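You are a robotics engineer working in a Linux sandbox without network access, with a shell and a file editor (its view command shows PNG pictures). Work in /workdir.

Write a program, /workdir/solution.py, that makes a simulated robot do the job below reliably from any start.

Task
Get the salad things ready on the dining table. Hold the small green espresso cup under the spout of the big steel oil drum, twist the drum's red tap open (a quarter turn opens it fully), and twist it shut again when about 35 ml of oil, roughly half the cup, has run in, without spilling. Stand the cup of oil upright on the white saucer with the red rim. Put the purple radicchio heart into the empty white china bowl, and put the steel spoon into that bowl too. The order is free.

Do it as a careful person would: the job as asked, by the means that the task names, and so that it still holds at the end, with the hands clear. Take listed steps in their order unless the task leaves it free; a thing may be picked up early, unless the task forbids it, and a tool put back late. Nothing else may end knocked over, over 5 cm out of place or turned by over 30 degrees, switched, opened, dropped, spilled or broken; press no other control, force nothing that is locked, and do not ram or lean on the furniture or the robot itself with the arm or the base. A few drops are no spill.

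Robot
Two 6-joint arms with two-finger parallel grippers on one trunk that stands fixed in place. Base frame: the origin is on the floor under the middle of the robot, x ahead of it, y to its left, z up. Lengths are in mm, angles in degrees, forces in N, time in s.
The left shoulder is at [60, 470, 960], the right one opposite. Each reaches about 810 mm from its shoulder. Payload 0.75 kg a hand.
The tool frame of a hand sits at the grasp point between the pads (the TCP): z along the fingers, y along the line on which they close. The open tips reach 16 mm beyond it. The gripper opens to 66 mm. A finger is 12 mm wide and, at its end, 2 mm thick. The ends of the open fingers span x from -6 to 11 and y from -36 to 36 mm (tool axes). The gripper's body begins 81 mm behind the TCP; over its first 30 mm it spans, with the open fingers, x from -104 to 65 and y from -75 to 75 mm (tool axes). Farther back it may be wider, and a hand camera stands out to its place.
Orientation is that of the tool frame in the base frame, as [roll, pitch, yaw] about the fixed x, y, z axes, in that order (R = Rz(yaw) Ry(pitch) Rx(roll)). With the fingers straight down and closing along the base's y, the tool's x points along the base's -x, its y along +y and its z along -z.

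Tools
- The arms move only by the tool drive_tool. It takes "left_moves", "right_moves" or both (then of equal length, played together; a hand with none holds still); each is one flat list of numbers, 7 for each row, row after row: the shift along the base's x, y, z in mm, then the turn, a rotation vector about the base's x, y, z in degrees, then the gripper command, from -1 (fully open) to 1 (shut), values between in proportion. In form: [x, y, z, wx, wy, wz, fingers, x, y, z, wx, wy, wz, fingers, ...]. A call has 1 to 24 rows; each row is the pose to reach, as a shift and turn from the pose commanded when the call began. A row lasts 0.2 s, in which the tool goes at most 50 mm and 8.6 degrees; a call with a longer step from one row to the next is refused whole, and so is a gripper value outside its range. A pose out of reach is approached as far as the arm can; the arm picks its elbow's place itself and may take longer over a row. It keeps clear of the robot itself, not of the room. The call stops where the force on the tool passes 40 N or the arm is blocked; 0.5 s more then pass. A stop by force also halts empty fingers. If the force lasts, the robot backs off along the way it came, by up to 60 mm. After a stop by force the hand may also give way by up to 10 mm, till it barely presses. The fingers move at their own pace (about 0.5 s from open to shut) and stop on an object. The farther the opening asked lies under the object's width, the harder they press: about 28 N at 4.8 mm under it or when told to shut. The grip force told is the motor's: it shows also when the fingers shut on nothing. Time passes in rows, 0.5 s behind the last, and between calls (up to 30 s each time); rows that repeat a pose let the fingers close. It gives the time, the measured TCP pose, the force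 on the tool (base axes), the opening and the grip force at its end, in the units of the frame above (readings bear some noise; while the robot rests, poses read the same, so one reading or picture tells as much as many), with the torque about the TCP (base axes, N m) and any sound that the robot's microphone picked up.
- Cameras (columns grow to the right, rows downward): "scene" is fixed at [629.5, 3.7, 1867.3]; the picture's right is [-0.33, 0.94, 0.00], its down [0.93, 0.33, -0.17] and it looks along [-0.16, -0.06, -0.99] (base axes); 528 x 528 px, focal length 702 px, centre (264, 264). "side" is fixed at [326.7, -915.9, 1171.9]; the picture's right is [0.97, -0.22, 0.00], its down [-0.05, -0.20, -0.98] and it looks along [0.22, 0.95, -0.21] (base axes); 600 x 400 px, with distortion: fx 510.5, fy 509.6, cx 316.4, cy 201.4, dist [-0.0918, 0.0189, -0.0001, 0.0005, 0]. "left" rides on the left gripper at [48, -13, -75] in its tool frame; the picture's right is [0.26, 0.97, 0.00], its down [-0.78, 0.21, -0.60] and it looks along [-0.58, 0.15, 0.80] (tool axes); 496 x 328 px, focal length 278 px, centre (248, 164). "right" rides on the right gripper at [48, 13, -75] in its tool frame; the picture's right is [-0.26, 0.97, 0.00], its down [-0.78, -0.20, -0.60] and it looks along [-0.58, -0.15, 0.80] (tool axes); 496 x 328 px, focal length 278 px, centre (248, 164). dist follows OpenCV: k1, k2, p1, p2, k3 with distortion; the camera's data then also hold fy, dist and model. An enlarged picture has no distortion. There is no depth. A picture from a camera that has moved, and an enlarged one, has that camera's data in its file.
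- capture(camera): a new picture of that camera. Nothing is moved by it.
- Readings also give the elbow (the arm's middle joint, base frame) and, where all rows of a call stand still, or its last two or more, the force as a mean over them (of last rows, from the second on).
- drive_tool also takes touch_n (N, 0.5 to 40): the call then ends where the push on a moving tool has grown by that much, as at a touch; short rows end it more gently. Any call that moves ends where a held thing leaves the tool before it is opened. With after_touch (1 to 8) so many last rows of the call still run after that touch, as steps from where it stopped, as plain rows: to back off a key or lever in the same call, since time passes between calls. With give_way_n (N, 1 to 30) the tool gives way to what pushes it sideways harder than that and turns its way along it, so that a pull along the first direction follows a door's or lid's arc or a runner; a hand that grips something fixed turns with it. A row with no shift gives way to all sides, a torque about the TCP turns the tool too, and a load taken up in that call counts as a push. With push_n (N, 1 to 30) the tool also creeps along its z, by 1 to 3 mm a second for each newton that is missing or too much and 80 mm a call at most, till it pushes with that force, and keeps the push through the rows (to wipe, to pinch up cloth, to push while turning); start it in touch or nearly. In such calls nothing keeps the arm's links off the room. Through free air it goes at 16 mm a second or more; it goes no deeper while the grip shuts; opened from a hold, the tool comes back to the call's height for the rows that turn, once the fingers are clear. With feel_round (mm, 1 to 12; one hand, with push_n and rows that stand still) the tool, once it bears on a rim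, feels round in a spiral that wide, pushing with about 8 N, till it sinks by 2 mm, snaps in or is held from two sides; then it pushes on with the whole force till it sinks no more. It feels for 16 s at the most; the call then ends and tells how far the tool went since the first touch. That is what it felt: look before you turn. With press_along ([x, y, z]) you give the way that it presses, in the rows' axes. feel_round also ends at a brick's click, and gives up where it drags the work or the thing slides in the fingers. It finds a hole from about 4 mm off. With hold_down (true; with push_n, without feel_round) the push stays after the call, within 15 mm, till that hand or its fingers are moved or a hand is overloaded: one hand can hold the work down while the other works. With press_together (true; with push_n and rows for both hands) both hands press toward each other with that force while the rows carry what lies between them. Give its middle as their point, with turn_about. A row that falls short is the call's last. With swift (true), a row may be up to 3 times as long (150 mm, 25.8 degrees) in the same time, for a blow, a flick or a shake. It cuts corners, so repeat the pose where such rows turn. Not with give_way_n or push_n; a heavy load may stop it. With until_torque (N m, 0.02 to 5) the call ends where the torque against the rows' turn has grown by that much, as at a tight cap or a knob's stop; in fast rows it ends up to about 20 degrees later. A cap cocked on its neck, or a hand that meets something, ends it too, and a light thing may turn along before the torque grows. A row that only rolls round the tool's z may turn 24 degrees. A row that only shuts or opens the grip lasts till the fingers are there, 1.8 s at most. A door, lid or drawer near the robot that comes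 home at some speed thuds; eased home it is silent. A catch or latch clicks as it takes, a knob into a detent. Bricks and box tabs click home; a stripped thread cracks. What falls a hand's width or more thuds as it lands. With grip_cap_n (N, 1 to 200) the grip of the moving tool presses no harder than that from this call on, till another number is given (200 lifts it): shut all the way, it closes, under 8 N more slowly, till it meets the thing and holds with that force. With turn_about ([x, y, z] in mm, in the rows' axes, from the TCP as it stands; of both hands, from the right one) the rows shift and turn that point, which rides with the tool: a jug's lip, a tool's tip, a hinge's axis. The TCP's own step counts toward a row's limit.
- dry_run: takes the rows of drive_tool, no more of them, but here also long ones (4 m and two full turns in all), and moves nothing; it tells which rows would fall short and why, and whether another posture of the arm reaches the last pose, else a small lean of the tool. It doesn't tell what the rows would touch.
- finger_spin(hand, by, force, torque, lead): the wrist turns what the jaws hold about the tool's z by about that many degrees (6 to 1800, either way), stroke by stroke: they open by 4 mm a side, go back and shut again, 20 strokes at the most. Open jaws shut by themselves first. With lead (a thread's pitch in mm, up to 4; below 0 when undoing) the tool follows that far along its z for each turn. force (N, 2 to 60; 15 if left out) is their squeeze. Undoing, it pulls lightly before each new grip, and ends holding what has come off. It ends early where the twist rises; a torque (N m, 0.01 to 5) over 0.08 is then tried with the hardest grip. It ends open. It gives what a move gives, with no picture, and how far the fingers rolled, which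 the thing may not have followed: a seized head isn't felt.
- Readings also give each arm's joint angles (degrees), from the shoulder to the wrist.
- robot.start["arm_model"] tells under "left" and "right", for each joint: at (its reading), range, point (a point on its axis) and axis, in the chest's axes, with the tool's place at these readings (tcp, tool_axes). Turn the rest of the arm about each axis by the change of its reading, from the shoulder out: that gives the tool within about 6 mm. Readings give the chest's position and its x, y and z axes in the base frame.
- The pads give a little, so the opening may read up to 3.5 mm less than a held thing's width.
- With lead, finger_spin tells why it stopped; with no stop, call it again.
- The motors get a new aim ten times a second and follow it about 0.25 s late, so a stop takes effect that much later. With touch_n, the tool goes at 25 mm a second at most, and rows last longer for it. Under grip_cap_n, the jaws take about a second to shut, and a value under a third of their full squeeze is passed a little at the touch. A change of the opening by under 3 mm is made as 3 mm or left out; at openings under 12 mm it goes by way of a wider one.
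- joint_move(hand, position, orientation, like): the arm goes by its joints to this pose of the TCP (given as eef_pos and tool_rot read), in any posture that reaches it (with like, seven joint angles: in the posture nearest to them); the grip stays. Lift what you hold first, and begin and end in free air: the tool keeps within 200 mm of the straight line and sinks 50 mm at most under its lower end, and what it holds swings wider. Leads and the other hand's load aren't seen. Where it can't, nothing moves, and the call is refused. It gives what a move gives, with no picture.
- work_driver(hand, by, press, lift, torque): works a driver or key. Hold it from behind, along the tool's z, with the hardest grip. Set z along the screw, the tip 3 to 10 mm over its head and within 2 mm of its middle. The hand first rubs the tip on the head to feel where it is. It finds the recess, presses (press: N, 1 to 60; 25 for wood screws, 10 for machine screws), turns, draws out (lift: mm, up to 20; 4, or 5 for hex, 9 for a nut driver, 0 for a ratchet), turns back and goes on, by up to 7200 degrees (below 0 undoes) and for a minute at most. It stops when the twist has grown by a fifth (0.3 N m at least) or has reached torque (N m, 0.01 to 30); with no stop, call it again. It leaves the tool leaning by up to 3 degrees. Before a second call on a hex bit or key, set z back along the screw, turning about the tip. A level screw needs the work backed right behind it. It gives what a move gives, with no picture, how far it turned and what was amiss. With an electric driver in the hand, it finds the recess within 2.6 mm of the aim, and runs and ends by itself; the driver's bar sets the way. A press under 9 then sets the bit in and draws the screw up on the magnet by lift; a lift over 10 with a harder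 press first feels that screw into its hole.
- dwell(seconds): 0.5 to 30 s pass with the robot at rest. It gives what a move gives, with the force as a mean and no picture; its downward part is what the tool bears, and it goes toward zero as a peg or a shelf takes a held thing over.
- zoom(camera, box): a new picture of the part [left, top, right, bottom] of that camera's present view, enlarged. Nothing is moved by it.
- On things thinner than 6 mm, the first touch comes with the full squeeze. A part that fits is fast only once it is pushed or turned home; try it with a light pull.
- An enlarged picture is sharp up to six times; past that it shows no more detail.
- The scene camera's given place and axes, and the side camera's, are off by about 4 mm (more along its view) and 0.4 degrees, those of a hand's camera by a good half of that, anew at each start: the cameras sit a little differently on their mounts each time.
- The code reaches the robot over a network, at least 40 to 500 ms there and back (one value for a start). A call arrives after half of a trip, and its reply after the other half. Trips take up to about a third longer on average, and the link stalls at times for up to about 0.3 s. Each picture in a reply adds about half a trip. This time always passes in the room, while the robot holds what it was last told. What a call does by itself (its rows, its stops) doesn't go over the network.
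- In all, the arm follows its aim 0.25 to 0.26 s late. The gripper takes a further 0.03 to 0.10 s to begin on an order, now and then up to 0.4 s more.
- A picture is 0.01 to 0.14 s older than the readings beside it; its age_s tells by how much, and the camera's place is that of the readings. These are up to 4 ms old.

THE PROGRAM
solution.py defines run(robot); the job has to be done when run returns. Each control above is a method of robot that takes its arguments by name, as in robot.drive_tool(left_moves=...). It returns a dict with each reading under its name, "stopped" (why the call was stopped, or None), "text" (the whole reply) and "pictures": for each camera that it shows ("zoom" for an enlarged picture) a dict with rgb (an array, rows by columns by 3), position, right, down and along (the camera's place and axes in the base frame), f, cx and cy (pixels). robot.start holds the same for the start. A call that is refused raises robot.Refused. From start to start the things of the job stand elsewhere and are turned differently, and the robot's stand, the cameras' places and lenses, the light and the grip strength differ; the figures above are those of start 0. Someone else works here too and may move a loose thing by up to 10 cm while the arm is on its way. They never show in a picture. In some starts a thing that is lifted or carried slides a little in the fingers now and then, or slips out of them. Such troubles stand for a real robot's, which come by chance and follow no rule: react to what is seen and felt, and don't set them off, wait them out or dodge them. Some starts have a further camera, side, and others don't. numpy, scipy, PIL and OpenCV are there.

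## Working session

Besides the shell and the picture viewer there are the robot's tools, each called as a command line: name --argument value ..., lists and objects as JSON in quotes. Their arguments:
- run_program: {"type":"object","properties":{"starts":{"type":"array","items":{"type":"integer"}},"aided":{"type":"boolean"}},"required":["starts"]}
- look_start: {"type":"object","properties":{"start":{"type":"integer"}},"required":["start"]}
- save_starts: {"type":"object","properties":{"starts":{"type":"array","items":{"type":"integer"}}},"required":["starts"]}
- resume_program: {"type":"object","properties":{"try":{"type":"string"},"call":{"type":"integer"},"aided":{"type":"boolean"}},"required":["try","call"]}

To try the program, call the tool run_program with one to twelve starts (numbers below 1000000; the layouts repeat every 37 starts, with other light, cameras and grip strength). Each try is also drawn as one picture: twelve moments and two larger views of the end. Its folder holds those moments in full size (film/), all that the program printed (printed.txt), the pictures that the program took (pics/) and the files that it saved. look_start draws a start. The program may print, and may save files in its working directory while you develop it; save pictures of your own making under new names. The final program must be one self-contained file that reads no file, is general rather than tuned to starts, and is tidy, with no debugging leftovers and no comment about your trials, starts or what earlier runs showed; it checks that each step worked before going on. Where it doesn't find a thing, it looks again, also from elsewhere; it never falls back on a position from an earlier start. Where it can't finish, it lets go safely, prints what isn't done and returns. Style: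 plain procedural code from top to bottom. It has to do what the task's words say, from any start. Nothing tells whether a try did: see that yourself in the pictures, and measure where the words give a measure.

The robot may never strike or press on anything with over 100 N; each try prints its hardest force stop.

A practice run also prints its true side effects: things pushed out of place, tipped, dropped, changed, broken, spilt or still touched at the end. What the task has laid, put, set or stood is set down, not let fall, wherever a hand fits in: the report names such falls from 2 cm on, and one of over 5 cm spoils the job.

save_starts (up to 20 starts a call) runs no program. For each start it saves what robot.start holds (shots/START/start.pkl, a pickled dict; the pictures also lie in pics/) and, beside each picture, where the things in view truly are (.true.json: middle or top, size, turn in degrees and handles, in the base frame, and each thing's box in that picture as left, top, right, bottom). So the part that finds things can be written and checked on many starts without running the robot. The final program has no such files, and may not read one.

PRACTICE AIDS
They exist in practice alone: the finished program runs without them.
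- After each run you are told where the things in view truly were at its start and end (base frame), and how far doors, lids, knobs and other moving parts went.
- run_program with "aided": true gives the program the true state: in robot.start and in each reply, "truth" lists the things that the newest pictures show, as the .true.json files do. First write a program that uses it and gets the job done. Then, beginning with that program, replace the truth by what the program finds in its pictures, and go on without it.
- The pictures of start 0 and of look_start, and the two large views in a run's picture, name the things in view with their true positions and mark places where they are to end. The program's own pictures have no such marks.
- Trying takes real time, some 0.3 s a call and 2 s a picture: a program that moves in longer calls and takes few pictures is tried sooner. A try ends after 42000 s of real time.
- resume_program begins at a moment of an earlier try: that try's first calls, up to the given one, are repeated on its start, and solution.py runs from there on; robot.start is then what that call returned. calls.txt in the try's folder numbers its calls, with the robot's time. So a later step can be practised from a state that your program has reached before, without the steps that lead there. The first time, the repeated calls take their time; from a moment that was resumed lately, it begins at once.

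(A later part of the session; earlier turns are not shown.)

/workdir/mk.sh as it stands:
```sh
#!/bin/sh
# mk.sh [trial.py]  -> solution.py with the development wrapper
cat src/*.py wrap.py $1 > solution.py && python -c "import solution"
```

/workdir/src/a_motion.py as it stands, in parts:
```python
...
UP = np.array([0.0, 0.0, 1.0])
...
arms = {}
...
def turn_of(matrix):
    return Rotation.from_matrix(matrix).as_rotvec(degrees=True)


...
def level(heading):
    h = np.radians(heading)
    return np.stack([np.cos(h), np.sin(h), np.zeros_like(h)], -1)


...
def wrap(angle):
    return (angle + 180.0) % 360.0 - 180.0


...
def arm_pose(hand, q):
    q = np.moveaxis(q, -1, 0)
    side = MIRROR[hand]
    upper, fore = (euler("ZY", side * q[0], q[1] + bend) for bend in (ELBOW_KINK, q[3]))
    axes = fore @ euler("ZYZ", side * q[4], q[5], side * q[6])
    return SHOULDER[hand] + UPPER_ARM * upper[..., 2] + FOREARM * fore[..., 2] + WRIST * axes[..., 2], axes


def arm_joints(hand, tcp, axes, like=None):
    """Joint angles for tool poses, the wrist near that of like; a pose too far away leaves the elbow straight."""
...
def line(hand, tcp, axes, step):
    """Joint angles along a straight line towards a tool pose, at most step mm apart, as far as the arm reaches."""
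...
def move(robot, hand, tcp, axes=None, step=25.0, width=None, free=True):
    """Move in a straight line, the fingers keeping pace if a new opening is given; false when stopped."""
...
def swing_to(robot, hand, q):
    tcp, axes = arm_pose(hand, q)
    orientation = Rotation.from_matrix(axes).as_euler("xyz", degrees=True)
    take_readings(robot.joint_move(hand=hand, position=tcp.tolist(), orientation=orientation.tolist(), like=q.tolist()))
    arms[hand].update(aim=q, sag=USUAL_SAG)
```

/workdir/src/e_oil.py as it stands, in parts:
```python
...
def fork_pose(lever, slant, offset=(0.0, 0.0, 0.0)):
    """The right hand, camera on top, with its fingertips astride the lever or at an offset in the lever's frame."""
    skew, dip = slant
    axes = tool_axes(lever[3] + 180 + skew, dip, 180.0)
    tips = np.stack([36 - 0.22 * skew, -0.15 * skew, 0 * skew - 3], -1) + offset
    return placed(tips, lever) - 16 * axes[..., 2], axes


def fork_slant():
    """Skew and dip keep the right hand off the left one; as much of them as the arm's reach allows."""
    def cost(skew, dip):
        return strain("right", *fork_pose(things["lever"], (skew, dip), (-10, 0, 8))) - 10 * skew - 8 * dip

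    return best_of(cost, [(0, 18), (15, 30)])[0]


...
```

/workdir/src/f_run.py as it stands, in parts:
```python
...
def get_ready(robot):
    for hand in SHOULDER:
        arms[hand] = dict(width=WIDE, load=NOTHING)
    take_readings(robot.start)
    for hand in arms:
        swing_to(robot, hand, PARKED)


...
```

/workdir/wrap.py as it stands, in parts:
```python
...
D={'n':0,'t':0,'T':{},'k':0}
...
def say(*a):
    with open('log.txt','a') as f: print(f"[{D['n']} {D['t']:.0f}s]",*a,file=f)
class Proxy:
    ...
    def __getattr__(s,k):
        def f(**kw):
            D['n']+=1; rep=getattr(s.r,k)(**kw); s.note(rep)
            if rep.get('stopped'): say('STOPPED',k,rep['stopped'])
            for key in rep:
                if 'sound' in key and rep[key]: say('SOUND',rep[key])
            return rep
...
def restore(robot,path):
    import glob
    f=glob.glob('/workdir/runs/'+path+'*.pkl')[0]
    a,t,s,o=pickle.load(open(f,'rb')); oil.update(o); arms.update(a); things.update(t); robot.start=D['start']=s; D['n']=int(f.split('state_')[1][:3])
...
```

View /workdir/runs/026_start10/film.png

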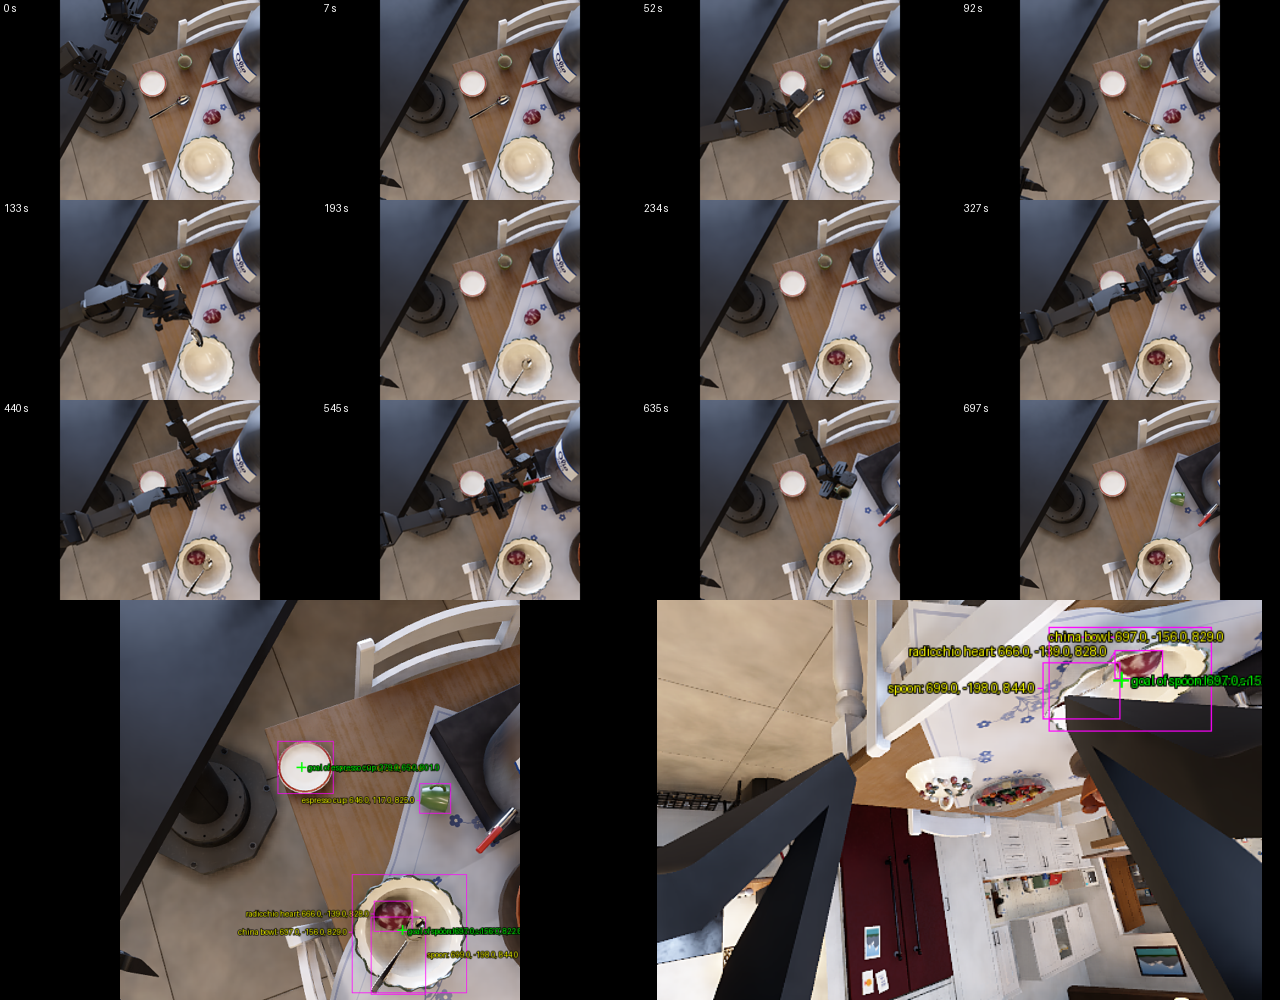

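```bash
cd /workdir && cut -c1-250 runs/026_start10/log.txt | sed -n 128,158p
```

```text
[150 286s] top cup [607.8 144.6 819.   -2.4] q0.91 true [599.3 140.4 819.  119.    0. ] err [8.5 4.2 0. ]
[150 286s] cup offset 3.0
[151 288s]   r 6 at [584.8  74.7 947.9] [ 46.  15. 180.] err [ 1.1 -2.3 -2.2] rot 0.5 gap 53.7 q [ 46.  54.  53. 165.   2.  15.] F [-10. -22.   4.] sag [1.5 0.6] 
[152 288s] near lever [617.7 156.7 911.2 226.1   0.3  -0.1] q0.91 true [ 608.  142.  904. -135.    0.] err [ 9.7 14.7  7.2]
[153 291s]   r 8 at [581.4 120.7 943.6] [  47.   15. -180.] err [-0.7  0.4 -2.5] rot 0.5 gap 53.7 q [ 49.  65.  31. 164.  -9.  16.] F [-11. -30.   5.] sag [1.6 0.5] 
[154 291s] near lever [612.8 146.5 914.8 224.8   2.8  -0.3] q0.98 true [ 608.  142.  904. -135.    0.] err [ 4.8  4.5 10.8]
[155 292s]   r 4 at [576.  111.8 942.3] [  46.   15. -180.] err [-0.7  1.2 -6.4] rot 0.5 gap 53.7 q [ 49.  61.  40. 148.  -5.  33.] F [  3.  23. -14.] sag [2.  0.2] 
[157 296s]   r 7 at [573.4 113.2 935.6] [  47.   15. -180.] err [-1.5  0.3  1.1] rot 0.2 gap 5.7 q [ 49.  61.  41. 144.  -4.  36.] F [-1.  0.  3.] sag [2.  0.2] 
[158 298s]   r 6 at [572.3 113.9 931. ] [ 47.  15. 180.] err [-2.6  1.   2.5] rot 0.1 gap 5.7 q [ 49.  61.  41. 134.  -4.  46.] F [-2. -5.  8.] sag [2.  0.2] 
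[159 300s]   r 7 at [573.5 113.3 923.5] [ 47.  15. 180.] err [-1.4  0.4  1. ] rot 0.1 gap 5.7 q [ 49.  62.  41. 128.  -3.  53.] F [ -1. -10.  13.] sag [2.  0.2] 
[160 302s]   r 6 at [573.2 114.4 921.9] [ 47.  15. 180.] err [-1.7  1.5  5.4] rot 0.5 gap 5.7 q [ 49.  63.  41. 121.  -2.  60.] F [-2. -5.  9.] sag [2.  0.2] 
[161 304s]   r 8 at [574.3 114.7 921.2] [  47.   15. -180.] err [-0.6  1.8 10.8] rot 0.7 gap 5.9 q [ 49.  63.  41. 114.  -2.  67.] F [-3. -4. 10.] sag [2.  0.2] 
[162 305s]   r 2 at [574.3 114.8 921. ] [  47.   15. -180.] err [-0.   0.1 -0.2] rot 0.3 gap 5.7 q [ 49.  63.  41. 114.  -2.  67.] F [-1.  1.  3.] sag [2.  0.2] 
[162 305s] touch True
[163 307s]   r 5 at [573.  115.9 934.9] [  47.   14. -180.] err [-1.3  1.1 -0.1] rot 0.5 gap 5.7 q [ 49.  62.  41. 130.  -3.  51.] F [  1.  11. -16.] sag [2.  0.2] 
[164 310s]   r 7 at [563.7  99.4 932.6] [  47.   17. -180.] err [ 6.9 14.8 -1.4] rot 1.7 gap 30.1 q [ 49.  56.  51.  81.  -2. 100.] F [ 10.   7. -18.] sag [2.1 0.2] 
[164 310s] felt [614.9 149.5 904.9 224.    0.    0. ] scene [617.2 144.5 904.  224.    0.    0. ] true [ 608.  142.  904. -135.    0.    0.]
[165 310s] top cup [608.5 145.8 819.   -2.1] q0.95 true [599.3 140.4 820.  119.    0. ] err [ 9.2  5.4 -1. ]
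[165 310s] cup offset 1.6
[166 311s]   r 7 at [563.5  99.4 933.1] [  47.   17. -180.] err [ 6.7 14.8 27.1] rot 1.7 gap 38.3 q [ 49.  56.  51.  81.  -2. 100.] F [ 3.  2. -8.] sag [2.1 0.2] 
[167 312s]   r 2 at [563.4  99.5 933.3] [  47.   17. -180.] err [ 5.8  6.9 27.2] rot 3.2 gap 38.3 q [ 49.  56.  51.  81.  -2. 100.] F [ 3.  3. -8.] sag [2.1 0.2] 
[168 313s]   r 2 at [562.9  99.8 934.1] [  47.   17. -180.] err [ 5.5  7.2 28. ] rot 3.3 gap 38.3 q [ 49.  56.  51.  81.  -2. 100.] F [ 3.  0. -6.] sag [2.1 0.2] 
[169 314s]   r 2 at [562.4 100.4 935. ] [  47.   16. -180.] err [ 5.6  7.7 28.8] rot 3.5 gap 38.3 q [ 49.  56.  51.  81.  -2. 100.] F [ 3.  2. -6.] sag [2.1 0.2] 
[170 315s]   r 2 at [561.7 100.5 934.2] [  47.   17. -180.] err [ 5.6  7.4 28. ] rot 3.2 gap 38.3 q [49. 56. 51. 88. -3. 93.] F [ 1.  0. -4.] sag [2.1 0.2] 
[171 318s]   r 8 at [581.6 123.8 934.8] [ 46.  11. 180.] err [ 3.1  9.9 28.7] rot 3.3 gap 38.3 q [ 49.  67.  33. 124.  -3.  57.] F [  1. -11.  15.] sag [2.1 0.2] 
[172 318s]   r 2 at [581.2 129.1 948.7] [ 47.  11. 180.] err [ 3.6  9.9 42.6] rot 4.2 gap 38.3 q [ 50.  68.  29. 147.  -5.  34.] F [  3. -18.  14.] sag [2.1 0.2] 
[173 320s]   r 2 at [581.8 133.4 962. ] [ 47.  10. 180.] err [ 5.8 10.4 55.7] rot 5.3 gap 38.1 q [ 50.  69.  23. 164.  -8.  16.] F [-0. -3.  3.] sag [2.1 0.2] 
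[174 321s]   r 2 at [580.8 134.4 961.2] [ 48.  11. 180.] err [ 4.6  7.6 54.8] rot 5.4 gap 38.1 q [ 50.  70.  21. 169. -11.  11.] F [ -7. -24.   3.] sag [2.1 0.2] 
[175 322s]   r 2 at [580.8 134.4 961.2] [ 48.  11. 180.] err [ 5.2  6.2 54.9] rot 6.4 gap 38.1 q [ 50.  70.  21. 168. -11.  12.] F [ -6. -22.   3.] sag [2.1 0.2] 
[176 323s]   swivel r [ 1.  11.5 19.  19. ] -> 1.4 at [580.9 136.7 983.9] gap 26.2 dq [0.1, 0.55, 0.0, -3.8, 0.69, -0.74, -0.72] F [ -2. -21.   5.] tap 0.0 [608.0, 142.0, 902.0]
[177 327s]   swivel r [ -2.6 -17.3 -29.8 -29.8 -29.8 -29.8 -29.8 -29.8 -29.8 -29.8 -29.8 -14.2  -0.6   8.9  16.4  16.4] -> -1.5 at [583.  134.7 971.1] gap 26.2 dq [-0.14, 0.49, 0.0, -1.63, -0.01, 0.77, 0.18] F [-0.  4. -1.] tap 0.0 [608.0, 142.0, 902
```

```bash
cd /workdir && for s in 3 15 26; do echo == $s; grep -E "OIL|twist|grip|STOP|in bowl|on saucer|slant|felt|SOUND|cup offset" runs/026_start$s/log.txt | cut -c1-200; done
```

```text
== 3
[25 34s] grip spoon False 0.0 bias 0
[43 72s] grip spoon True 6.6 bias [ 8.2 -3.3  7. ]
[55 98s] in bowl spoon True [ 759.6 -178.4  840.1  297.2   30.8   21.2] {'name': 'spoon', 'centre': [758.0, -178.0, 844.0], 'size': [189.0, 39.0, 18.0], 'yaw': -66.0, 'tilt': 32, 'foot_top_z': [786.0,
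[65 118s] grip radicchio True 55.6 bias [-10.8   2.8   0. ]
[74 139s] in bowl radicchio True [ 754.2 -236.9  824.1    3.3   -4.1    1.6] {'name': 'radicchio heart', 'centre': [755.0, -242.0, 823.0], 'size': [60.0, 75.0, 52.0], 'yaw': 80.0, 'tilt': 28, 'foot_to
[85 157s] grip cup True 52.5 bias [ 3.5 -7.   0.9]
[95 177s] grip cup True 52.1 bias [ 3.2 -5.6  0.4]
[101 187s] cup offset 3.9
[101 187s] slant [ 0.  15.9]
[104 195s] cup offset 2.2
[119 219s] felt [678.5  72.6 896.6 224.4   0.    0. ] scene [678.9  76.3 904.  224.4   0.    0. ] true [ 679.    71.   904.  -134.9    0.     0. ]
[120 219s] cup offset 2.3
[128 236s] twist 8 True
[142 254s] OIL 12.6 [674.1  64.1 825.3  -0.   -1.1  -3.2] elev 47 {'name': 'espresso cup', 'centre': [669.0, 83.0, 819.0], 'size': [77.0, 55.0, 52.0], 'yaw': 112.0, 'tilt': 2, 'foot_top_z': [792.0, 84
[143 254s] cup offset 0.8
[152 277s] twist 10 True
[155 277s] OIL 29.6 [674.1  64.3 825.4   0.   -1.4  -2.9] elev 47 {'name': 'espresso cup', 'centre': [669.0, 83.0, 819.0], 'size': [77.0, 55.0, 52.0], 'yaw': 112.0, 'tilt': 2, 'foot_top_z': [792.0, 84
[156 277s] cup offset 0.3
[165 297s] twist 3 True
[193 344s] OIL 36.4 [674.2  64.2 825.   -0.   -2.   -3.7] elev 46 {'name': 'espresso cup', 'centre': [669.0, 83.0, 819.0], 'size': [77.0, 55.0, 52.0], 'yaw': 112.0, 'tilt': 3, 'foot_top_z': [791.0, 84
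[214 384s] on saucer True [435.1  54.5 824.3  93.    0.    0. ] {'name': 'espresso cup', 'centre': [436.0, 59.0, 824.0], 'size': [77.0, 55.0, 52.0], 'yaw': 96.0, 'tilt': 0, 'foot_top_z': [798.0, 850.0
== 15
[26 33s] grip spoon True 5.1 bias [ 1.3 -7.5 -2.7]
[36 56s] in bowl spoon True [ 731.7 -240.4  840.1  174.4    2.8  -35.9] {'name': 'spoon', 'centre': [739.0, -240.0, 844.0], 'size': [189.0, 39.0, 18.0], 'yaw': 172.0, 'tilt': 35, 'foot_top_z': [782.0,
[47 76s] grip radicchio True 57.3 bias [ 0.6 -8.3 -5.9]
[57 98s] in bowl radicchio True [ 662.3 -229.7  824.1   26.9   11.     0.2] {'name': 'radicchio heart', 'centre': [666.0, -228.0, 830.0], 'size': [60.0, 75.0, 52.0], 'yaw': 108.0, 'tilt': 19, 'foot_to
[67 112s] grip cup True 54.2 bias [3.  1.3 1.9]
[86 149s] grip cup True 53.4 bias [ 0.5 -3.2  2.7]
[96 167s] grip cup True 52.8 bias [-1.2 -3.7  0.5]
[101 175s] cup offset 5.7
[101 175s] slant [18. 30.]
[104 182s] cup offset 5.0
[118 205s] felt [607.3  68.1 897.5 224.9   0.    0. ] scene [605.2  71.1 904.  224.9   0.    0. ] true [ 608.   71.  904. -135.    0.    0.]
[119 205s] cup offset 4.3
[131 226s] twist 8 True
[134 226s] OIL 10.9 [599.   59.  829.    0.    0.5  -2.7] elev 48 {'name': 'espresso cup', 'centre': [602.0, 61.0, 822.0], 'size': [77.0, 55.0, 52.0], 'yaw': -71.0, 'tilt': 1, 'foot_top_z': [795.0, 84
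[135 226s] cup offset 4.2
[145 246s] twist 11 True
[148 246s] OIL 25.5 [599.6  58.7 829.8   0.    0.4  -3.3] elev 48 {'name': 'espresso cup', 'centre': [602.0, 61.0, 822.0], 'size': [77.0, 55.0, 52.0], 'yaw': -71.0, 'tilt': 1, 'foot_top_z': [795.0, 84
[149 246s] cup offset 4.1
[156 263s] twist 7 True
[159 263s] OIL 35.1 [599.4  58.5 829.6   0.    0.1  -3.2] elev 47 {'name': 'espresso cup', 'centre': [602.0, 61.0, 822.0], 'size': [77.0, 55.0, 52.0], 'yaw': -71.0, 'tilt': 1, 'foot_top_z': [795.0, 84
[183 302s] on saucer True [356.5  21.1 824.3 273.    0.    0. ] {'name': 'espresso cup', 'centre': [360.0, 11.0, 824.0], 'size': [77.0, 55.0, 52.0], 'yaw': -91.0, 'tilt': 0, 'foot_top_z': [798.0, 850.
== 26
[26 42s] grip spoon True 8.2 bias [-10.4  -6.2  -3.6]
[38 70s] in bowl spoon True [ 734.7 -219.2  840.1  299.1   26.7   25.2] {'name': 'spoon', 'centre': [736.0, -208.0, 844.0], 'size': [189.0, 39.0, 18.0], 'yaw': -65.0, 'tilt': 33, 'foot_top_z': [785.0,
[49 95s] grip radicchio True 47.9 bias [-8.  25.1  7. ]
[50 98s] STOPPED drive_tool stopped in row 4 (right hand): the held thing left the tool; the commanded pose is now the measured one
[50 98s]   r 6 at [634.6 -43.4 871.9] [ 7. 34. 40.] err [  4.9   0.8 -10.9] rot 0.5 gap 26.7 q [ 45.  59.  45. 126. -39. -69.] F [-15. -15.   0.] sag [1.5 0.8] STOP
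[57 114s] in bowl radicchio False None {'name': 'radicchio heart', 'centre': [673.0, -61.0, 816.0], 'size': [60.0, 75.0, 52.0], 'yaw': -142.0, 'tilt': 0, 'foot_top_z': [790.0, 842.0]}
[67 137s] grip radicchio True 55.4 bias [ 8.1  7.9 -1.4]
[77 164s] in bowl radicchio True [ 777.9 -279.   824.1    3.7   -1.     5.5] {'name': 'radicchio heart', 'centre': [783.0, -271.0, 829.0], 'size': [60.0, 75.0, 52.0], 'yaw': -83.0, 'tilt': 26, 'foot_t
[88 185s] grip cup True 54.5 bias [ 6.7 30.9 -3.6]
[97 205s] grip cup True 54.1 bias [ 7.3 28.3 -0.1]
[103 216s] cup offset 3.4
[103 216s] slant [ 6.7 19. ]
[106 225s] cup offset 3.1
[120 252s] felt [674.7  81.4 896.1 224.8   0.    0. ] scene [675.6  65.7 904.  224.8   0.    0. ] true [ 679.   71.  904. -135.    0.    0.]
[121 252s] cup offset 2.9
[130 272s] twist 8 True
[133 272s] OIL 9.9 [657.2  76.3 821.7   0.   -0.4  -1. ] elev 47 {'name': 'espresso cup', 'centre': [675.0, 71.0, 818.0], 'size': [77.0, 55.0, 52.0], 'yaw': -43.0, 'tilt': 1, 'foot_top_z': [791.0, 844
[134 272s] cup offset 3.0
[148 304s] twist 13 True
[151 304s] OIL 23.9 [657.2  75.7 821.8   0.   -0.8  -0.7] elev 47 {'name': 'espresso cup', 'centre': [675.0, 71.0, 818.0], 'size': [77.0, 55.0, 52.0], 'yaw': -43.0, 'tilt': 1, 'foot_top_z': [791.0, 84
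[152 304s] cup offset 2.9
[159 326s] twist 10 True
[162 326s] OIL 33.8 [657.6  76.  821.7   0.   -0.8  -1. ] elev 47 {'name': 'espresso cup', 'centre': [675.0, 71.0, 818.0], 'size': [77.0, 55.0, 52.0], 'yaw': -43.0, 'tilt': 1, 'foot_top_z': [791.0, 84
[185 371s] on saucer True [450.   18.  824.3 303.    0.    0. ] {'name': 'espresso cup', 'centre': [459.0, 16.0, 824.0], 'size': [77.0, 55.0, 52.0], 'yaw': -59.0, 'tilt': 0, 'foot_top_z': [798.0, 850.
```

```bash
cd /workdir && ls runs/026_start10 | head -80; sed -n 160,172p runs/026_start10/calls.txt | cut -c1-600; cat runs/026_start10/printed.txt | head
```

```text
calls.txt
film
film.png
k184_oil.pkl
k305_oil.pkl
k324_oil.pkl
k344_oil.pkl
log.txt
o018_01_spoon.png
o034_02_spoon.png
o060_03_spoon.png
o087_04_radicchio.png
o089_05_radicchio.png
o105_06_radicchio.png
o107_07_radicchio.png
o127_08_cup.png
o129_09_cup.png
o152_10_lever.png
o154_11_lever.png
o184_12_cup.png
o184_13_oil.png
o185_14_topcup.png
o200_15_cup.png
o202_16_cup.png
o227_17_lever.png
o229_18_lever.png
o305_19_cup.png
o305_20_oil.png
o324_21_cup.png
o324_22_oil.png
o344_23_cup.png
o344_24_oil.png
o364_25_cup.png
o366_26_cup.png
o379_27_topcup.png
o380_28_topcup.png
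o381_29_topcup.png
o385_30_topcup.png
o389_31_topcup.png
o393_32_topcup.png
o396_33_topcup.png
o397_34_topcup.png
o398_35_topcup.png
o402_36_topcup.png
o406_37_topcup.png
o410_38_topcup.png
pics
printed.txt
solution.py
state_014_survey.pkl
state_080_put_in_bowl.pkl
state_082_survey.pkl
state_120_put_in_bowl.pkl
state_121_survey.pkl
state_131_pick_cup.pkl
state_140_stand_beside_spout.pkl
state_146_hold_under_spout.pkl
state_164_feel_lever.pkl
state_184_measure_oil.pkl
state_188_work_tap.pkl
state_204_pick_cup.pkl
state_215_stand_beside_spout.pkl
state_221_hold_under_spout.pkl
state_238_feel_lever.pkl
state_305_measure_oil.pkl
state_324_measure_oil.pkl
state_344_measure_oil.pkl
state_347_work_tap.pkl
160 301.9 s drive_tool
161 304.2 s drive_tool
162 305.1 s drive_tool
163 307.1 s drive_tool
164 309.8 s drive_tool
165 309.9 s zoom
166 311.3 s drive_tool
167 312.1 s drive_tool
168 313.1 s drive_tool
169 314.1 s drive_tool
170 315.1 s drive_tool
171 317.5 s drive_tool
172 318.5 s drive_tool
Not done: the cup is not half full of oil (the cup was not found).
Not done: the cup is not on the saucer (the cup was not found).
```

```bash
cd /workdir
python - <<'EOF'
import re
s=open('/workdir/wrap.py').read()
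s=s.replace("""            for key in rep:
""","""            if k in ('drive_tool','dry_run','joint_move'):
                with open('text.txt','a') as f: f.write(f"[{D['n']}] {rep.get('text')}\\n")
            for key in rep:
""")
open('/workdir/wrap.py','w').write(s)
EOF
cat > tr6.py <<'EOF'

def trial(robot):
    restore(robot,'026_start10/state_164')
    lever=np.array([614.9,149.5,904.9,224.,0,0]); slant=fork_slant()
    arm=arms['right']
    say('aim',arm['aim'],'joints',arm['joints'])
    tcp,axes=fork_pose(lever,slant,(36,6,0))
    path=line('right',tcp,axes,10.)
    say(path)
    t0,a0=arm_pose('right',arm['aim'])
    rows=[np.r_[tcp-t0,turn_of(axes@a0.T),0]]
    say(robot.dry_run(right_moves=np.ravel(rows).tolist())['text'])
    move(robot,'right',tcp,axes,step=10.)
    say(D['rep']['text'])
    move(robot,'right',tcp+[-30,-30,28],axes,step=10.)
    say(D['rep']['text'])
    move(robot,'right',tcp+[-30,-30,0],axes,step=10.)
    say(D['rep']['text'])
EOF
./mk.sh tr6.py
```

```text
(no output)
```

resume_program --try "026_start10" --call 164 --aided true

```text
start 10: the program ran to its end; ended at 313 s after 4 calls; force stops 3, the hardest at 40 N; side effects: my cup is still touched; picture: runs/027_start10/film.png
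truly, at the start (base frame, mm): espresso cup middle [460.0, 205.0, 816.0], turned 135.0 degrees; saucer middle [379.0, 65.0, 797.0], turned -64.0 degrees; radicchio heart middle [658.0, 35.0, 816.0], turned 135.0 degrees; china bowl middle [700.0, -148.0, 829.0], turned 135.0 degrees; spoon middle [487.0, 2.0, 799.0], turned 53.0 degrees; oil tap middle [592.0, 125.0, 904.0], turned to 0.0 degrees (shut 0.0, open 90.0)
truly, at the end (base frame, mm): espresso cup middle [594.0, 150.0, 820.0], turned 119.0 degrees; saucer middle [379.0, 65.0, 797.0], turned -64.0 degrees; radicchio heart middle [665.0, -140.0, 828.0], turned 85.0 degrees; china bowl middle [697.0, -156.0, 829.0], turned 130.0 degrees; spoon middle [699.0, -198.0, 844.0], turned 75.0 degrees; oil tap middle [592.0, 125.0, 904.0], turned to 0.0 degrees (shut 0.0, open 90.0); board game box middle [743.0, 276.0, 816.0], turned 135.0 degrees; oil drum middle [718.0, 252.0, 1032.0], turned -45.0 degrees; peach middle [905.0, 40.0, 918.0], turned 40.0 degrees; peach middle [899.0, -38.0, 915.0], turned -85.0 degrees; peach middle [932.0, -6.0, 968.0], turned -130.0 degrees; oil drum lid middle [743.0, 277.0, 1214.0], turned -45.0 degrees; wooden riser middle [965.0, -4.0, 824.0], turned 135.0 degrees; terracotta bowl middle [965.0, -4.0, 902.0], turned 147.0 degrees; peach middle [964.0, -6.0, 901.0], turned -94.0 degrees; embroidered table cloth middle [987.0, -31.0, 789.0], its own corners [[1340.0, 391.0, 739.0], [553.0, 332.0, 790.0], [650.0, -437.0, 696.0], [1419.0, -396.0, 790.0]], 100% lying open
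truly, parts that move: oil tap turns from 0 (shut) to 90 (open) degrees: 0 at the start, 0 to 0 on the way, 0 at the end
```

```bash
cd /workdir && cut -c1-900 runs/027_start10/log.txt
```

```text
[164 310s] slant [ 2.4 15. ]
[164 310s] aim [ 49.   48.9   0.   59.6  26.2  -7.1 154.7] joints [49.1 56.1  0.  50.9 81.  -2.4 99.9]
[164 310s] [[ 49.1  56.    0.   51.5  76.4  -2.6 104.6]
 [ 49.2  55.6   0.   53.1  59.   -3.4 122. ]
 [ 49.2  55.3   0.   55.6  34.1  -5.6 146.9]
 [ 49.   55.    0.   57.8  20.3  -7.8 160.6]
 [ 48.8  54.9   0.   59.4  15.   -9.5 165.8]
 [ 48.8  54.9   0.   60.   13.5 -10.1 167.3]
 [ 48.8  54.9   0.   60.   13.3 -10.1 167.5]]
[165 310s] every row is in reach
[166 311s]   r 7 at [563.4  99.5 933. ] [  47.   17. -180.] err [ 6.7 14.9 27. ] rot 1.7 gap 38.3 q [ 49.  56.  51.  80.  -2. 100.] F [ 3.  3. -8.] sag [2.1 0.2] 
[166 311s] clock: 311.3
left_eef_pos: [604.6, 152.8, 838.7]
left_tool_rot: [-176.2, 62.1, 153.7]
left_force: [0.2, 0.9, -1.6]
left_ft_torque: [-0.02, -0.03, 0.01]
left_finger_gap: 53.0
left_grip_force: 12.4
left_joint angles: [30.1, 41.4, 0.0, 94.0, -1.5, -17.5, 3.1]
left_elbow: [269.9, 348.1, 1146.0]
right_eef_pos: [563.4, 99.5, 933.0]
right_tool_rot: [-179.6, -73.3, 46.2]
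right_force: [3.4, 3.2, -7.9]
right_ft_torque: [0.0, -0.03, 0.03]
right_finger_gap: 38.3
right_grip_force: 0.0
right_joint angles: [49.1, 56.0, 0.0, 51.1, 79.5, -2.4, 101.3]
right_elbow: [244.0, -257.0, 1078.2]
right hand out of reach, approached as far as the arm can: row 1 (row 1: the arm can't take that pose from this posture; short by 13.0 mm and 1.0 degrees)
right joints allow a turn about the tool's z of: [90.0, -290.0]
chest position: [0.2, -0.0, 960.0]
chest axes: [[1.0, 0.0, 0.0], [0.0, 1.0, 0.0], [0.0, 0.0, 1.0]]
stops so far: 3, the hardest at 40 N
[167 312s]   r 11 at [563.6  99.4 934.5] [  47.   17. -180.] err [36.9 44.8  0.5] rot 1.6 gap 38.3 q [49. 56. 51. 84. -2. 97.] F [-1. -0. -2.] sag [2.1 0.2] 
[167 312s] clock: 312.2
left_eef_pos: [604.6, 152.8, 838.7]
left_tool_rot: [-176.2, 62.1, 153.7]
left_force: [0.0, -0.4, -0.9]
left_ft_torque: [-0.04, -0.02, 0.02]
left_finger_gap: 53.0
left_grip_force: 12.7
left_joint angles: [30.1, 41.4, 0.0, 94.0, -1.5, -17.5, 3.1]
left_elbow: [269.9, 348.1, 1146.0]
right_eef_pos: [563.6, 99.4, 934.5]
right_tool_rot: [-179.3, -73.4, 45.9]
right_force: [-0.6, -0.3, -1.6]
right_ft_torque: [0.02, -0.05, -0.01]
right_finger_gap: 38.3
right_grip_force: 0.1
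right_joint angles: [49.2, 55.9, 0.0, 50.9, 84.7, -2.5, 96.2]
right_elbow: [244.1, -256.9, 1079.1]
right hand out of reach, approached as far as the arm can: row 1 (row 1: the arm can't take that pose from this posture; short by 29.0 mm and 2.0 degrees)
right joints allow a turn about the tool's z of: [110.0, -280.0]
chest position: [0.2, -0.0, 960.0]
chest axes: [[1.0, 0.0, 0.0], [0.0, 1.0, 0.0], [0.0, 0.0, 1.0]]
stops so far: 3, the hardest at 40 N
[168 313s]   r 12 at [563.8 100.  935.9] [  47.   16. -180.] err [37.1 45.4 29.9] rot 1.5 gap 38.3 q [49. 56. 51. 86. -2. 94.] F [-0. -1. -1.] sag [2.1 0.2] 
[168 313s] clock: 313.0
left_eef_pos: [604.6, 152.8, 838.7]
left_tool_rot: [-176.2, 62.1, 153.7]
left_force: [-0.2, 0.0, -1.9]
left_ft_torque: [-0.06, -0.04, 0.0]
left_finger_gap: 53.0
left_grip_force: 12.9
left_joint angles: [30.1, 41.4, 0.0, 94.0, -1.5, -17.5, 3.1]
left_elbow: [269.9, 348.1, 1146.0]
right_eef_pos: [563.8, 100.0, 935.9]
right_tool_rot: [-179.5, -73.5, 46.1]
right_force: [-0.3, -0.7, -1.3]
right_ft_torque: [-0.04, -0.06, -0.02]
right_finger_gap: 38.3
right_grip_force: 0.0
right_joint angles: [49.2, 55.9, 0.0, 50.7, 86.2, -2.5, 94.7]
right_elbow: [244.1, -256.9, 1079.1]
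right hand out of reach, approached as far as the arm can: row 1 (row 1: the arm can't take that pose from this posture; short by 32.0 mm and 4.0 degrees)
right joints allow a turn about the tool's z of: [110.0, -270.0]
chest position: [0.2, -0.0, 960.0]
chest axes: [[1.0, 0.0, 0.0], [0.0, 1.0, 0.0], [0.0, 0.0, 1.0]]
stops so far: 3, the hardest at 40 N
[168 313s] end
```

```bash
cd /workdir && cat > tr6.py <<'EOF'

def trial(robot):
    get_ready(robot)
    def dry(q0,qs):
        t0,a0=arm_pose('right',q0); rows=[]
        for q in qs:
            t,a=arm_pose('right',q); rows.append(np.r_[t-t0,turn_of(a@a0.T),-1])
        r=robot.dry_run(right_moves=np.ravel(rows).tolist())
        return r['text'][:150].replace('\n',' | ')
    first=True
    for j5,j6 in ((81,-2.4),(130,-3),(180,-1),(30,5)):
        q0=np.array([20,20,0,80,min(j5,170),j6,180-min(j5,170)],float)
        swing_to(robot,'right',q0)
        say('base',q0,arms['right']['joints'],D['rep']['right_joint angles'])
        t0,a0=arm_pose('right',q0)
        for name,d in (('fwd',level(20.)),('back',-level(20.)),('up',UP),('down',-UP),('left',level(110.)),('right',-level(110.))):
            for dist in (6,20):
                r=robot.dry_run(right_moves=[*(d*dist),0,0,0,-1])
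                if first: say(list(r.keys())); first=False
                say(name,dist,'exact',arm_joints('right',t0+d*dist,a0)[4:],r['text'][:130].replace('\n',' | '))
        for dq in ((-60,0),(-60,10),(-60,-10),(60,-10),(-100,25)):
            q1=q0+[0,0,0,0,dq[0],dq[1],-dq[0]]
            if abs(q1[4])>175: continue
            for n in (1,4,12,24):
                say('joint',dq,n,dry(q0,np.linspace(q0,q1,n+1)[1:]))
EOF
./mk.sh tr6.py
```

```text
(no output)
```

run_program --starts '[10]' --aided true

```text
start 10: the program ran to its end; ended at 24 s after 126 calls; force stops 0; side effects: none; picture: runs/028_start10/film.png
truly, at the start (base frame, mm): espresso cup middle [460.0, 205.0, 816.0], turned 135.0 degrees; saucer middle [379.0, 65.0, 797.0], turned -64.0 degrees; radicchio heart middle [658.0, 35.0, 816.0], turned 135.0 degrees; china bowl middle [700.0, -148.0, 829.0], turned 135.0 degrees; spoon middle [487.0, 2.0, 799.0], turned 53.0 degrees; oil tap middle [592.0, 125.0, 904.0], turned to 0.0 degrees (shut 0.0, open 90.0)
truly, at the end (base frame, mm): espresso cup middle [460.0, 205.0, 816.0], turned 135.0 degrees; saucer middle [379.0, 65.0, 797.0], turned -64.0 degrees; radicchio heart middle [658.0, 35.0, 816.0], turned 135.0 degrees; china bowl middle [700.0, -148.0, 829.0], turned 135.0 degrees; spoon middle [487.0, 2.0, 799.0], turned 53.0 degrees; peach middle [899.0, -38.0, 915.0], turned -85.0 degrees; peach middle [933.0, -6.0, 968.0], turned -130.0 degrees; oil tap middle [592.0, 125.0, 904.0], turned to 0.0 degrees (shut 0.0, open 90.0); peach middle [963.0, -78.0, 917.0], turned -97.0 degrees; oil drum middle [718.0, 252.0, 1032.0], turned -45.0 degrees; peach middle [905.0, 39.0, 918.0], turned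 40.0 degrees; peach middle [1005.0, -38.0, 970.0], turned 139.0 degrees; oil drum lid middle [743.0, 276.0, 1214.0], turned -45.0 degrees; peach middle [964.0, -6.0, 901.0], turned -94.0 degrees; terracotta bowl middle [965.0, -4.0, 902.0], turned 147.0 degrees
truly, parts that move: oil tap turns from 0 (shut) to 90 (open) degrees: 0 at the start, 0 to 0 on the way, 0 at the end
```

```bash
cd /workdir && cut -c1-230 runs/028_start10/log.txt | sed 's/every row is in reach/OK/'
```

```text
[3 6s] base [20.  20.   0.  80.  81.  -2.4 99. ] [19.8 20.2  0.  81.  83.2 -2.  96.7] [19.8, 20.2, 0.0, 81.0, 82.6, -2.0, 97.2]
[4 6s] ['stopped', 'text', 'OK', 'truth', 'pictures']
[4 6s] fwd 6 exact [96.7 -2.4 83.3] OK
[5 6s] fwd 20 exact [129.1  -3.1  50.9] OK
[6 6s] back 6 exact [-112.8    2.6  -67.2] OK
[7 6s] back 20 exact [-134.7    3.3  -45.3] OK
[8 6s] up 6 exact [106.   -2.5  74. ] OK
[9 6s] up 20 exact [143.2  -4.   36.7] right hand would fall short: row 1 (row 1: the arm can't take that pose from this posture; short by 16.0 mm and 0.0 degrees; anoth
[10 6s] down 6 exact [-121.     2.8  -59. ] OK
[11 6s] down 20 exact [-148.2    4.5  -31.7] OK
[12 6s] left 6 exact [-96.7   3.1 -83.2] OK
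[13 6s] left 20 exact [-93.6   4.9 -86. ] OK
[14 6s] right 6 exact [ 77.   -1.7 102.9] OK
[15 6s] right 20 exact [160.9   0.4  18.6] OK
[16 6s] joint (-60, 0) 1 right hand would fall short: row 1 (row 1: the arm can't take that pose from this posture; short by 6.0 mm and 2.0 degrees; another posture of the arm
[17 6s] joint (-60, 0) 4 OK
[18 6s] joint (-60, 0) 12 OK
[19 6s] joint (-60, 0) 24 OK
[20 6s] joint (-60, 10) 1 right hand would fall short: row 1 (row 1: the arm can't take that pose from this posture; short by 28.0 mm and 9.0 degrees; another posture of the ar
[21 6s] joint (-60, 10) 4 OK
[22 6s] joint (-60, 10) 12 OK
[23 6s] joint (-60, 10) 24 OK
[24 6s] joint (-60, -10) 1 right hand would fall short: row 1 (row 1: the arm can't take that pose from this posture; short by 37.0 mm and 11.0 degrees; another posture of the a
[25 6s] joint (-60, -10) 4 OK
[26 6s] joint (-60, -10) 12 OK
[27 6s] joint (-60, -10) 24 OK
[28 6s] joint (60, -10) 1 right hand would fall short: row 1 (row 1: the arm can't take that pose from this posture; short by 37.0 mm and 11.0 degrees; another posture of the a
[29 6s] joint (60, -10) 4 OK
[30 6s] joint (60, -10) 12 OK
[31 6s] joint (60, -10) 24 OK
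[32 6s] joint (-100, 25) 1 right hand would fall short: row 1 (row 1: the arm can't take that pose from this posture; short by 74.0 mm and 22.0 degrees; another posture of the a
[33 6s] joint (-100, 25) 4 right hand would fall short: row 1, 2, 3, 4 (row 1: the arm can't take that pose from this posture; short by 16.0 mm and 5.0 degrees; another posture 
[34 6s] joint (-100, 25) 12 right hand would fall short: row 10, 11, 12 (row 10: joint 6 at its end (1 is at the shoulder); short by 5.0 mm and 2.0 degrees; another posture of th
[35 6s] joint (-100, 25) 24 right hand would fall short: row 20, 21, 22, 23, 24 (row 20: joint 6 at its end (1 is at the shoulder); short by 4.0 mm and 2.0 degrees; another postu
[36 11s] base [ 20.  20.   0.  80. 130.  -3.  50.] [ 20.   20.3   0.   80.7 108.8  -2.8  71.1] [20.0, 20.3, 0.0, 80.7, 108.6, -2.8, 71.4]
[37 11s] fwd 6 exact [138.3  -3.5  41.7] OK
[38 11s] fwd 20 exact [151.5  -4.8  28.5] OK
[39 11s] back 6 exact [ -60.4    2.6 -119.6] OK
[40 11s] back 20 exact [-91.    2.3 -89. ] OK
[41 11s] up 6 exact [142.4  -3.8  37.6] OK
[42 11s] up 20 exact [157.2  -5.9  22.7] OK
[43 11s] down 6 exact [ -69.     2.5 -111. ] OK
[44 11s] down 20 exact [-123.6    2.8  -56.3] right hand would fall short: row 1 (row 1: the arm can't take that pose from this posture; short by 6.0 mm and 0.0 degrees; anothe
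[45 11s] left 6 exact [ -57.5    3.6 -122.4] OK
[46 11s] left 20 exact [ -67.2    5.2 -112.3] OK
[47 11s] right 6 exact [141.1  -2.5  38.8] OK
[48 11s] right 20 exact [  4.9   2.  174.6] OK
[49 11s] joint (-60, 0) 1 right hand would fall short: row 1 (row 1: the arm can't take that pose from this posture; short by 8.0 mm and 2.0 degrees; another posture of the arm
[50 11s] joint (-60, 0) 4 OK
[51 11s] joint (-60, 0) 12 OK
[52 11s] joint (-60, 0) 24 OK
[53 11s] joint (-60, 10) 1 right hand would fall short: row 1 (row 1: the arm can't take that pose from this posture; short by 27.0 mm and 7.0 degrees; another posture of the ar
[54 11s] joint (-60, 10) 4 OK
[55 11s] joint (-60, 10) 12 OK
[56 11s] joint (-60, 10) 24 OK
[57 11s] joint (-60, -10) 1 right hand would fall short: row 1 (row 1: the arm can't take that pose from this posture; short by 38.0 mm and 11.0 degrees; another posture of the a
[58 11s] joint (-60, -10) 4 OK
[59 11s] joint (-60, -10) 12 OK
[60 11s] joint (-60, -10) 24 OK
[61 11s] joint (-100, 25) 1 right hand would fall short: row 1 (row 1: the arm can't take that pose from this posture; short by 72.0 mm and 20.0 degrees; another posture of the a
[62 11s] joint (-100, 25) 4 OK
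[63 11s] joint (-100, 25) 12 OK
[64 11s] joint (-100, 25) 24 OK
[65 15s] base [ 20.  20.   0.  80. 170.  -1.  10.] [ 20.2  20.4   0.   80.9 126.   -1.3  54.1] [20.1, 20.4, 0.0, 81.0, 125.6, -1.2, 54.5]
[66 15s] fwd 6 exact [173.9  -1.6   6.1] OK
[67 15s] fwd 20 exact [177.   -3.3   3. ] OK
[68 15s] back 6 exact [ -25.6    0.4 -154.4] OK
[69 15s] back 20 exact [-170.    1.  -10.] OK
[70 15s] up 6 exact [175.1  -2.    4.9] OK
[71 15s] up 20 exact [177.8  -4.5   2.2] OK
[72 15s] down 6 exact [-109.7    0.2  -70.3] OK
[73 15s] down 20 exact [-176.     2.5   -4. ] right hand would fall short: row 1 (row 1: the arm can't take that pose from this posture; short by 11.0 mm and 0.0 degrees; anoth
[74 15s] left 6 exact [ -42.8    1.3 -137.1] OK
[75 15s] left 20 exact [ -68.5    2.8 -111. ] OK
[76 15s] right 6 exact [ 29.9   1.1 149.9] right hand would fall short: row 1 (row 1: the arm can't take that pose from this posture; short by 6.0 mm and 0.0 degrees; anothe
[77 15s] right 20 exact [ 65.7   2.5 113.8] right hand would fall short: row 1 (row 1: the arm can't take that pose from this posture; short by 20.0 mm and 0.0 degrees; anoth
[78 15s] joint (-60, 0) 1 OK
[79 15s] joint (-60, 0) 4 OK
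[80 15s] joint (-60, 0) 12 OK
[81 15s] joint (-60, 0) 24 OK
[82 15s] joint (-60, 10) 1 OK
[83 15s] joint (-60, 10) 4 OK
[84 15s] joint (-60, 10) 12 OK
[85 15s] joint (-60, 10) 24 OK
[86 15s] joint (-60, -10) 1 OK
[87 15s] joint (-60, -10) 4 OK
[88 15s] joint (-60, -10) 12 OK
[89 15s] joint (-60, -10) 24 OK
[90 15s] joint (-100, 25) 1 right hand would fall short: row 1 (row 1: the arm can't take that pose from this posture; short by 82.0 mm and 24.0 degrees; another posture of the a
[91 15s] joint (-100, 25) 4 OK
[92 15s] joint (-100, 25) 12 OK
[93 15s] joint (-100, 25) 24 OK
[94 21s] base [ 20.  20.   0.  80.  30.   5. 150.] [ 20.   20.6   0.   80.8  37.2   5.  143.3] [20.0, 20.6, 0.0, 80.9, 37.3, 4.8, 143.1]
[95 21s] fwd 6 exact [-153.3   -5.6  -26.6] OK
[96 21s] fwd 20 exact [-159.3   -7.1  -20.6] OK
[97 21s] back 6 exact [ 34.    4.5 146. ] OK
[98 21s] back 20 exact [ 46.6   3.4 133.4] OK
[99 21s] up 6 exact [-155.1   -5.9  -24.9] OK
[100 21s] up 20 exact [-162.4   -8.3  -17.6] OK
[101 21s] down 6 exact [ 37.3   4.1 142.7] OK
[102 21s] down 20 exact [ 70.7   2.6 109.2] OK
[103 21s] left 6 exact [-157.8   -4.7  -22. ] OK
[104 21s] left 20 exact [-179.3   -4.4   -0.2] OK
[105 21s] right 6 exact [ 36.7   5.4 143.2] OK
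[106 21s] right 20 exact [ 48.3   6.6 131.2] OK
[107 21s] joint (-60, 0) 1 right hand would fall short: row 1 (row 1: joint 6 at its end (1 is at the shoulder); short by 5.0 mm and 2.0 degrees; another posture of the arm reac
[108 21s] joint (-60, 0) 4 right hand would fall short: row 4 (row 4: joint 6 at its end (1 is at the shoulder); short by 3.0 mm and 2.0 degrees; another posture of the arm reac
[109 21s] joint (-60, 0) 12 OK
[110 21s] joint (-60, 0) 24 OK
[111 21s] joint (-60, 10) 1 right hand would fall short: row 1 (row 1: joint 6 at its end (1 is at the shoulder); short by 32.0 mm and 10.0 degrees; another posture of the arm re
[112 21s] joint (-60, 10) 4 right hand would fall short: row 3, 4 (row 3: joint 6 at its end (1 is at the shoulder); short by 11.0 mm and 4.0 degrees; another posture of the arm 
[113 21s] joint (-60, 10) 12 right hand would fall short: row 9, 10, 11, 12 (row 9: joint 6 at its end (1 is at the shoulder); short by 4.0 mm and 3.0 degrees; another posture of 
[114 21s] joint (-60, 10) 24 right hand would fall short: row 18, 19, 20, 21, 22, 23, 24 (row 18: joint 6 at its end (1 is at the shoulder); short by 2.0 mm and 3.0 degrees; anoth
[115 21s] joint (-60, -10) 1 right hand would fall short: row 1 (row 1: the arm can't take that pose from this posture; short by 20.0 mm and 5.0 degrees; another posture of the ar
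[116 21s] joint (-60, -10) 4 right hand would fall short: row 4 (row 4: joint 6 at its end (1 is at the shoulder); short by 7.0 mm and 3.0 degrees; another posture of the arm reac
[117 21s] joint (-60, -10) 12 OK
[118 21s] joint (-60, -10) 24 OK
[119 21s] joint (60, -10) 1 right hand would fall short: row 1 (row 1: joint 6 at its end (1 is at the shoulder); short by 13.0 mm and 5.0 degrees; another posture of the arm rea
[120 21s] joint (60, -10) 4 OK
[121 21s] joint (60, -10) 12 OK
[122 21s] joint (60, -10) 24 OK
[123 21s] joint (-100, 25) 1 right hand would fall short: row 1 (row 1: joint 6 at its end (1 is at the shoulder); short by 96.0 mm and 28.0 degrees; another posture of the arm re
[124 21s] joint (-100, 25) 4 right hand would fall short: row 2, 3, 4 (row 2: joint 6 at its end (1 is at the shoulder); short by 21.0 mm and 7.0 degrees; another posture of the a
[125 21s] joint (-100, 25) 12 right hand would fall short: row 4, 5, 6, 7, 8, 9, 10, 11, 12 (row 4: joint 6 at its end (1 is at the shoulder); short by 4.0 mm and 2.0 degrees; anot
[126 21s] joint (-100, 25) 24 right hand would fall short: row 9, 10, 11, 12, 13, 14, 15, 16, 17, 18, 19, 20, 21, 22, 23, 24 (row 9: joint 6 at its end (1 is at the shoulder); shor
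[126 21s] end
```

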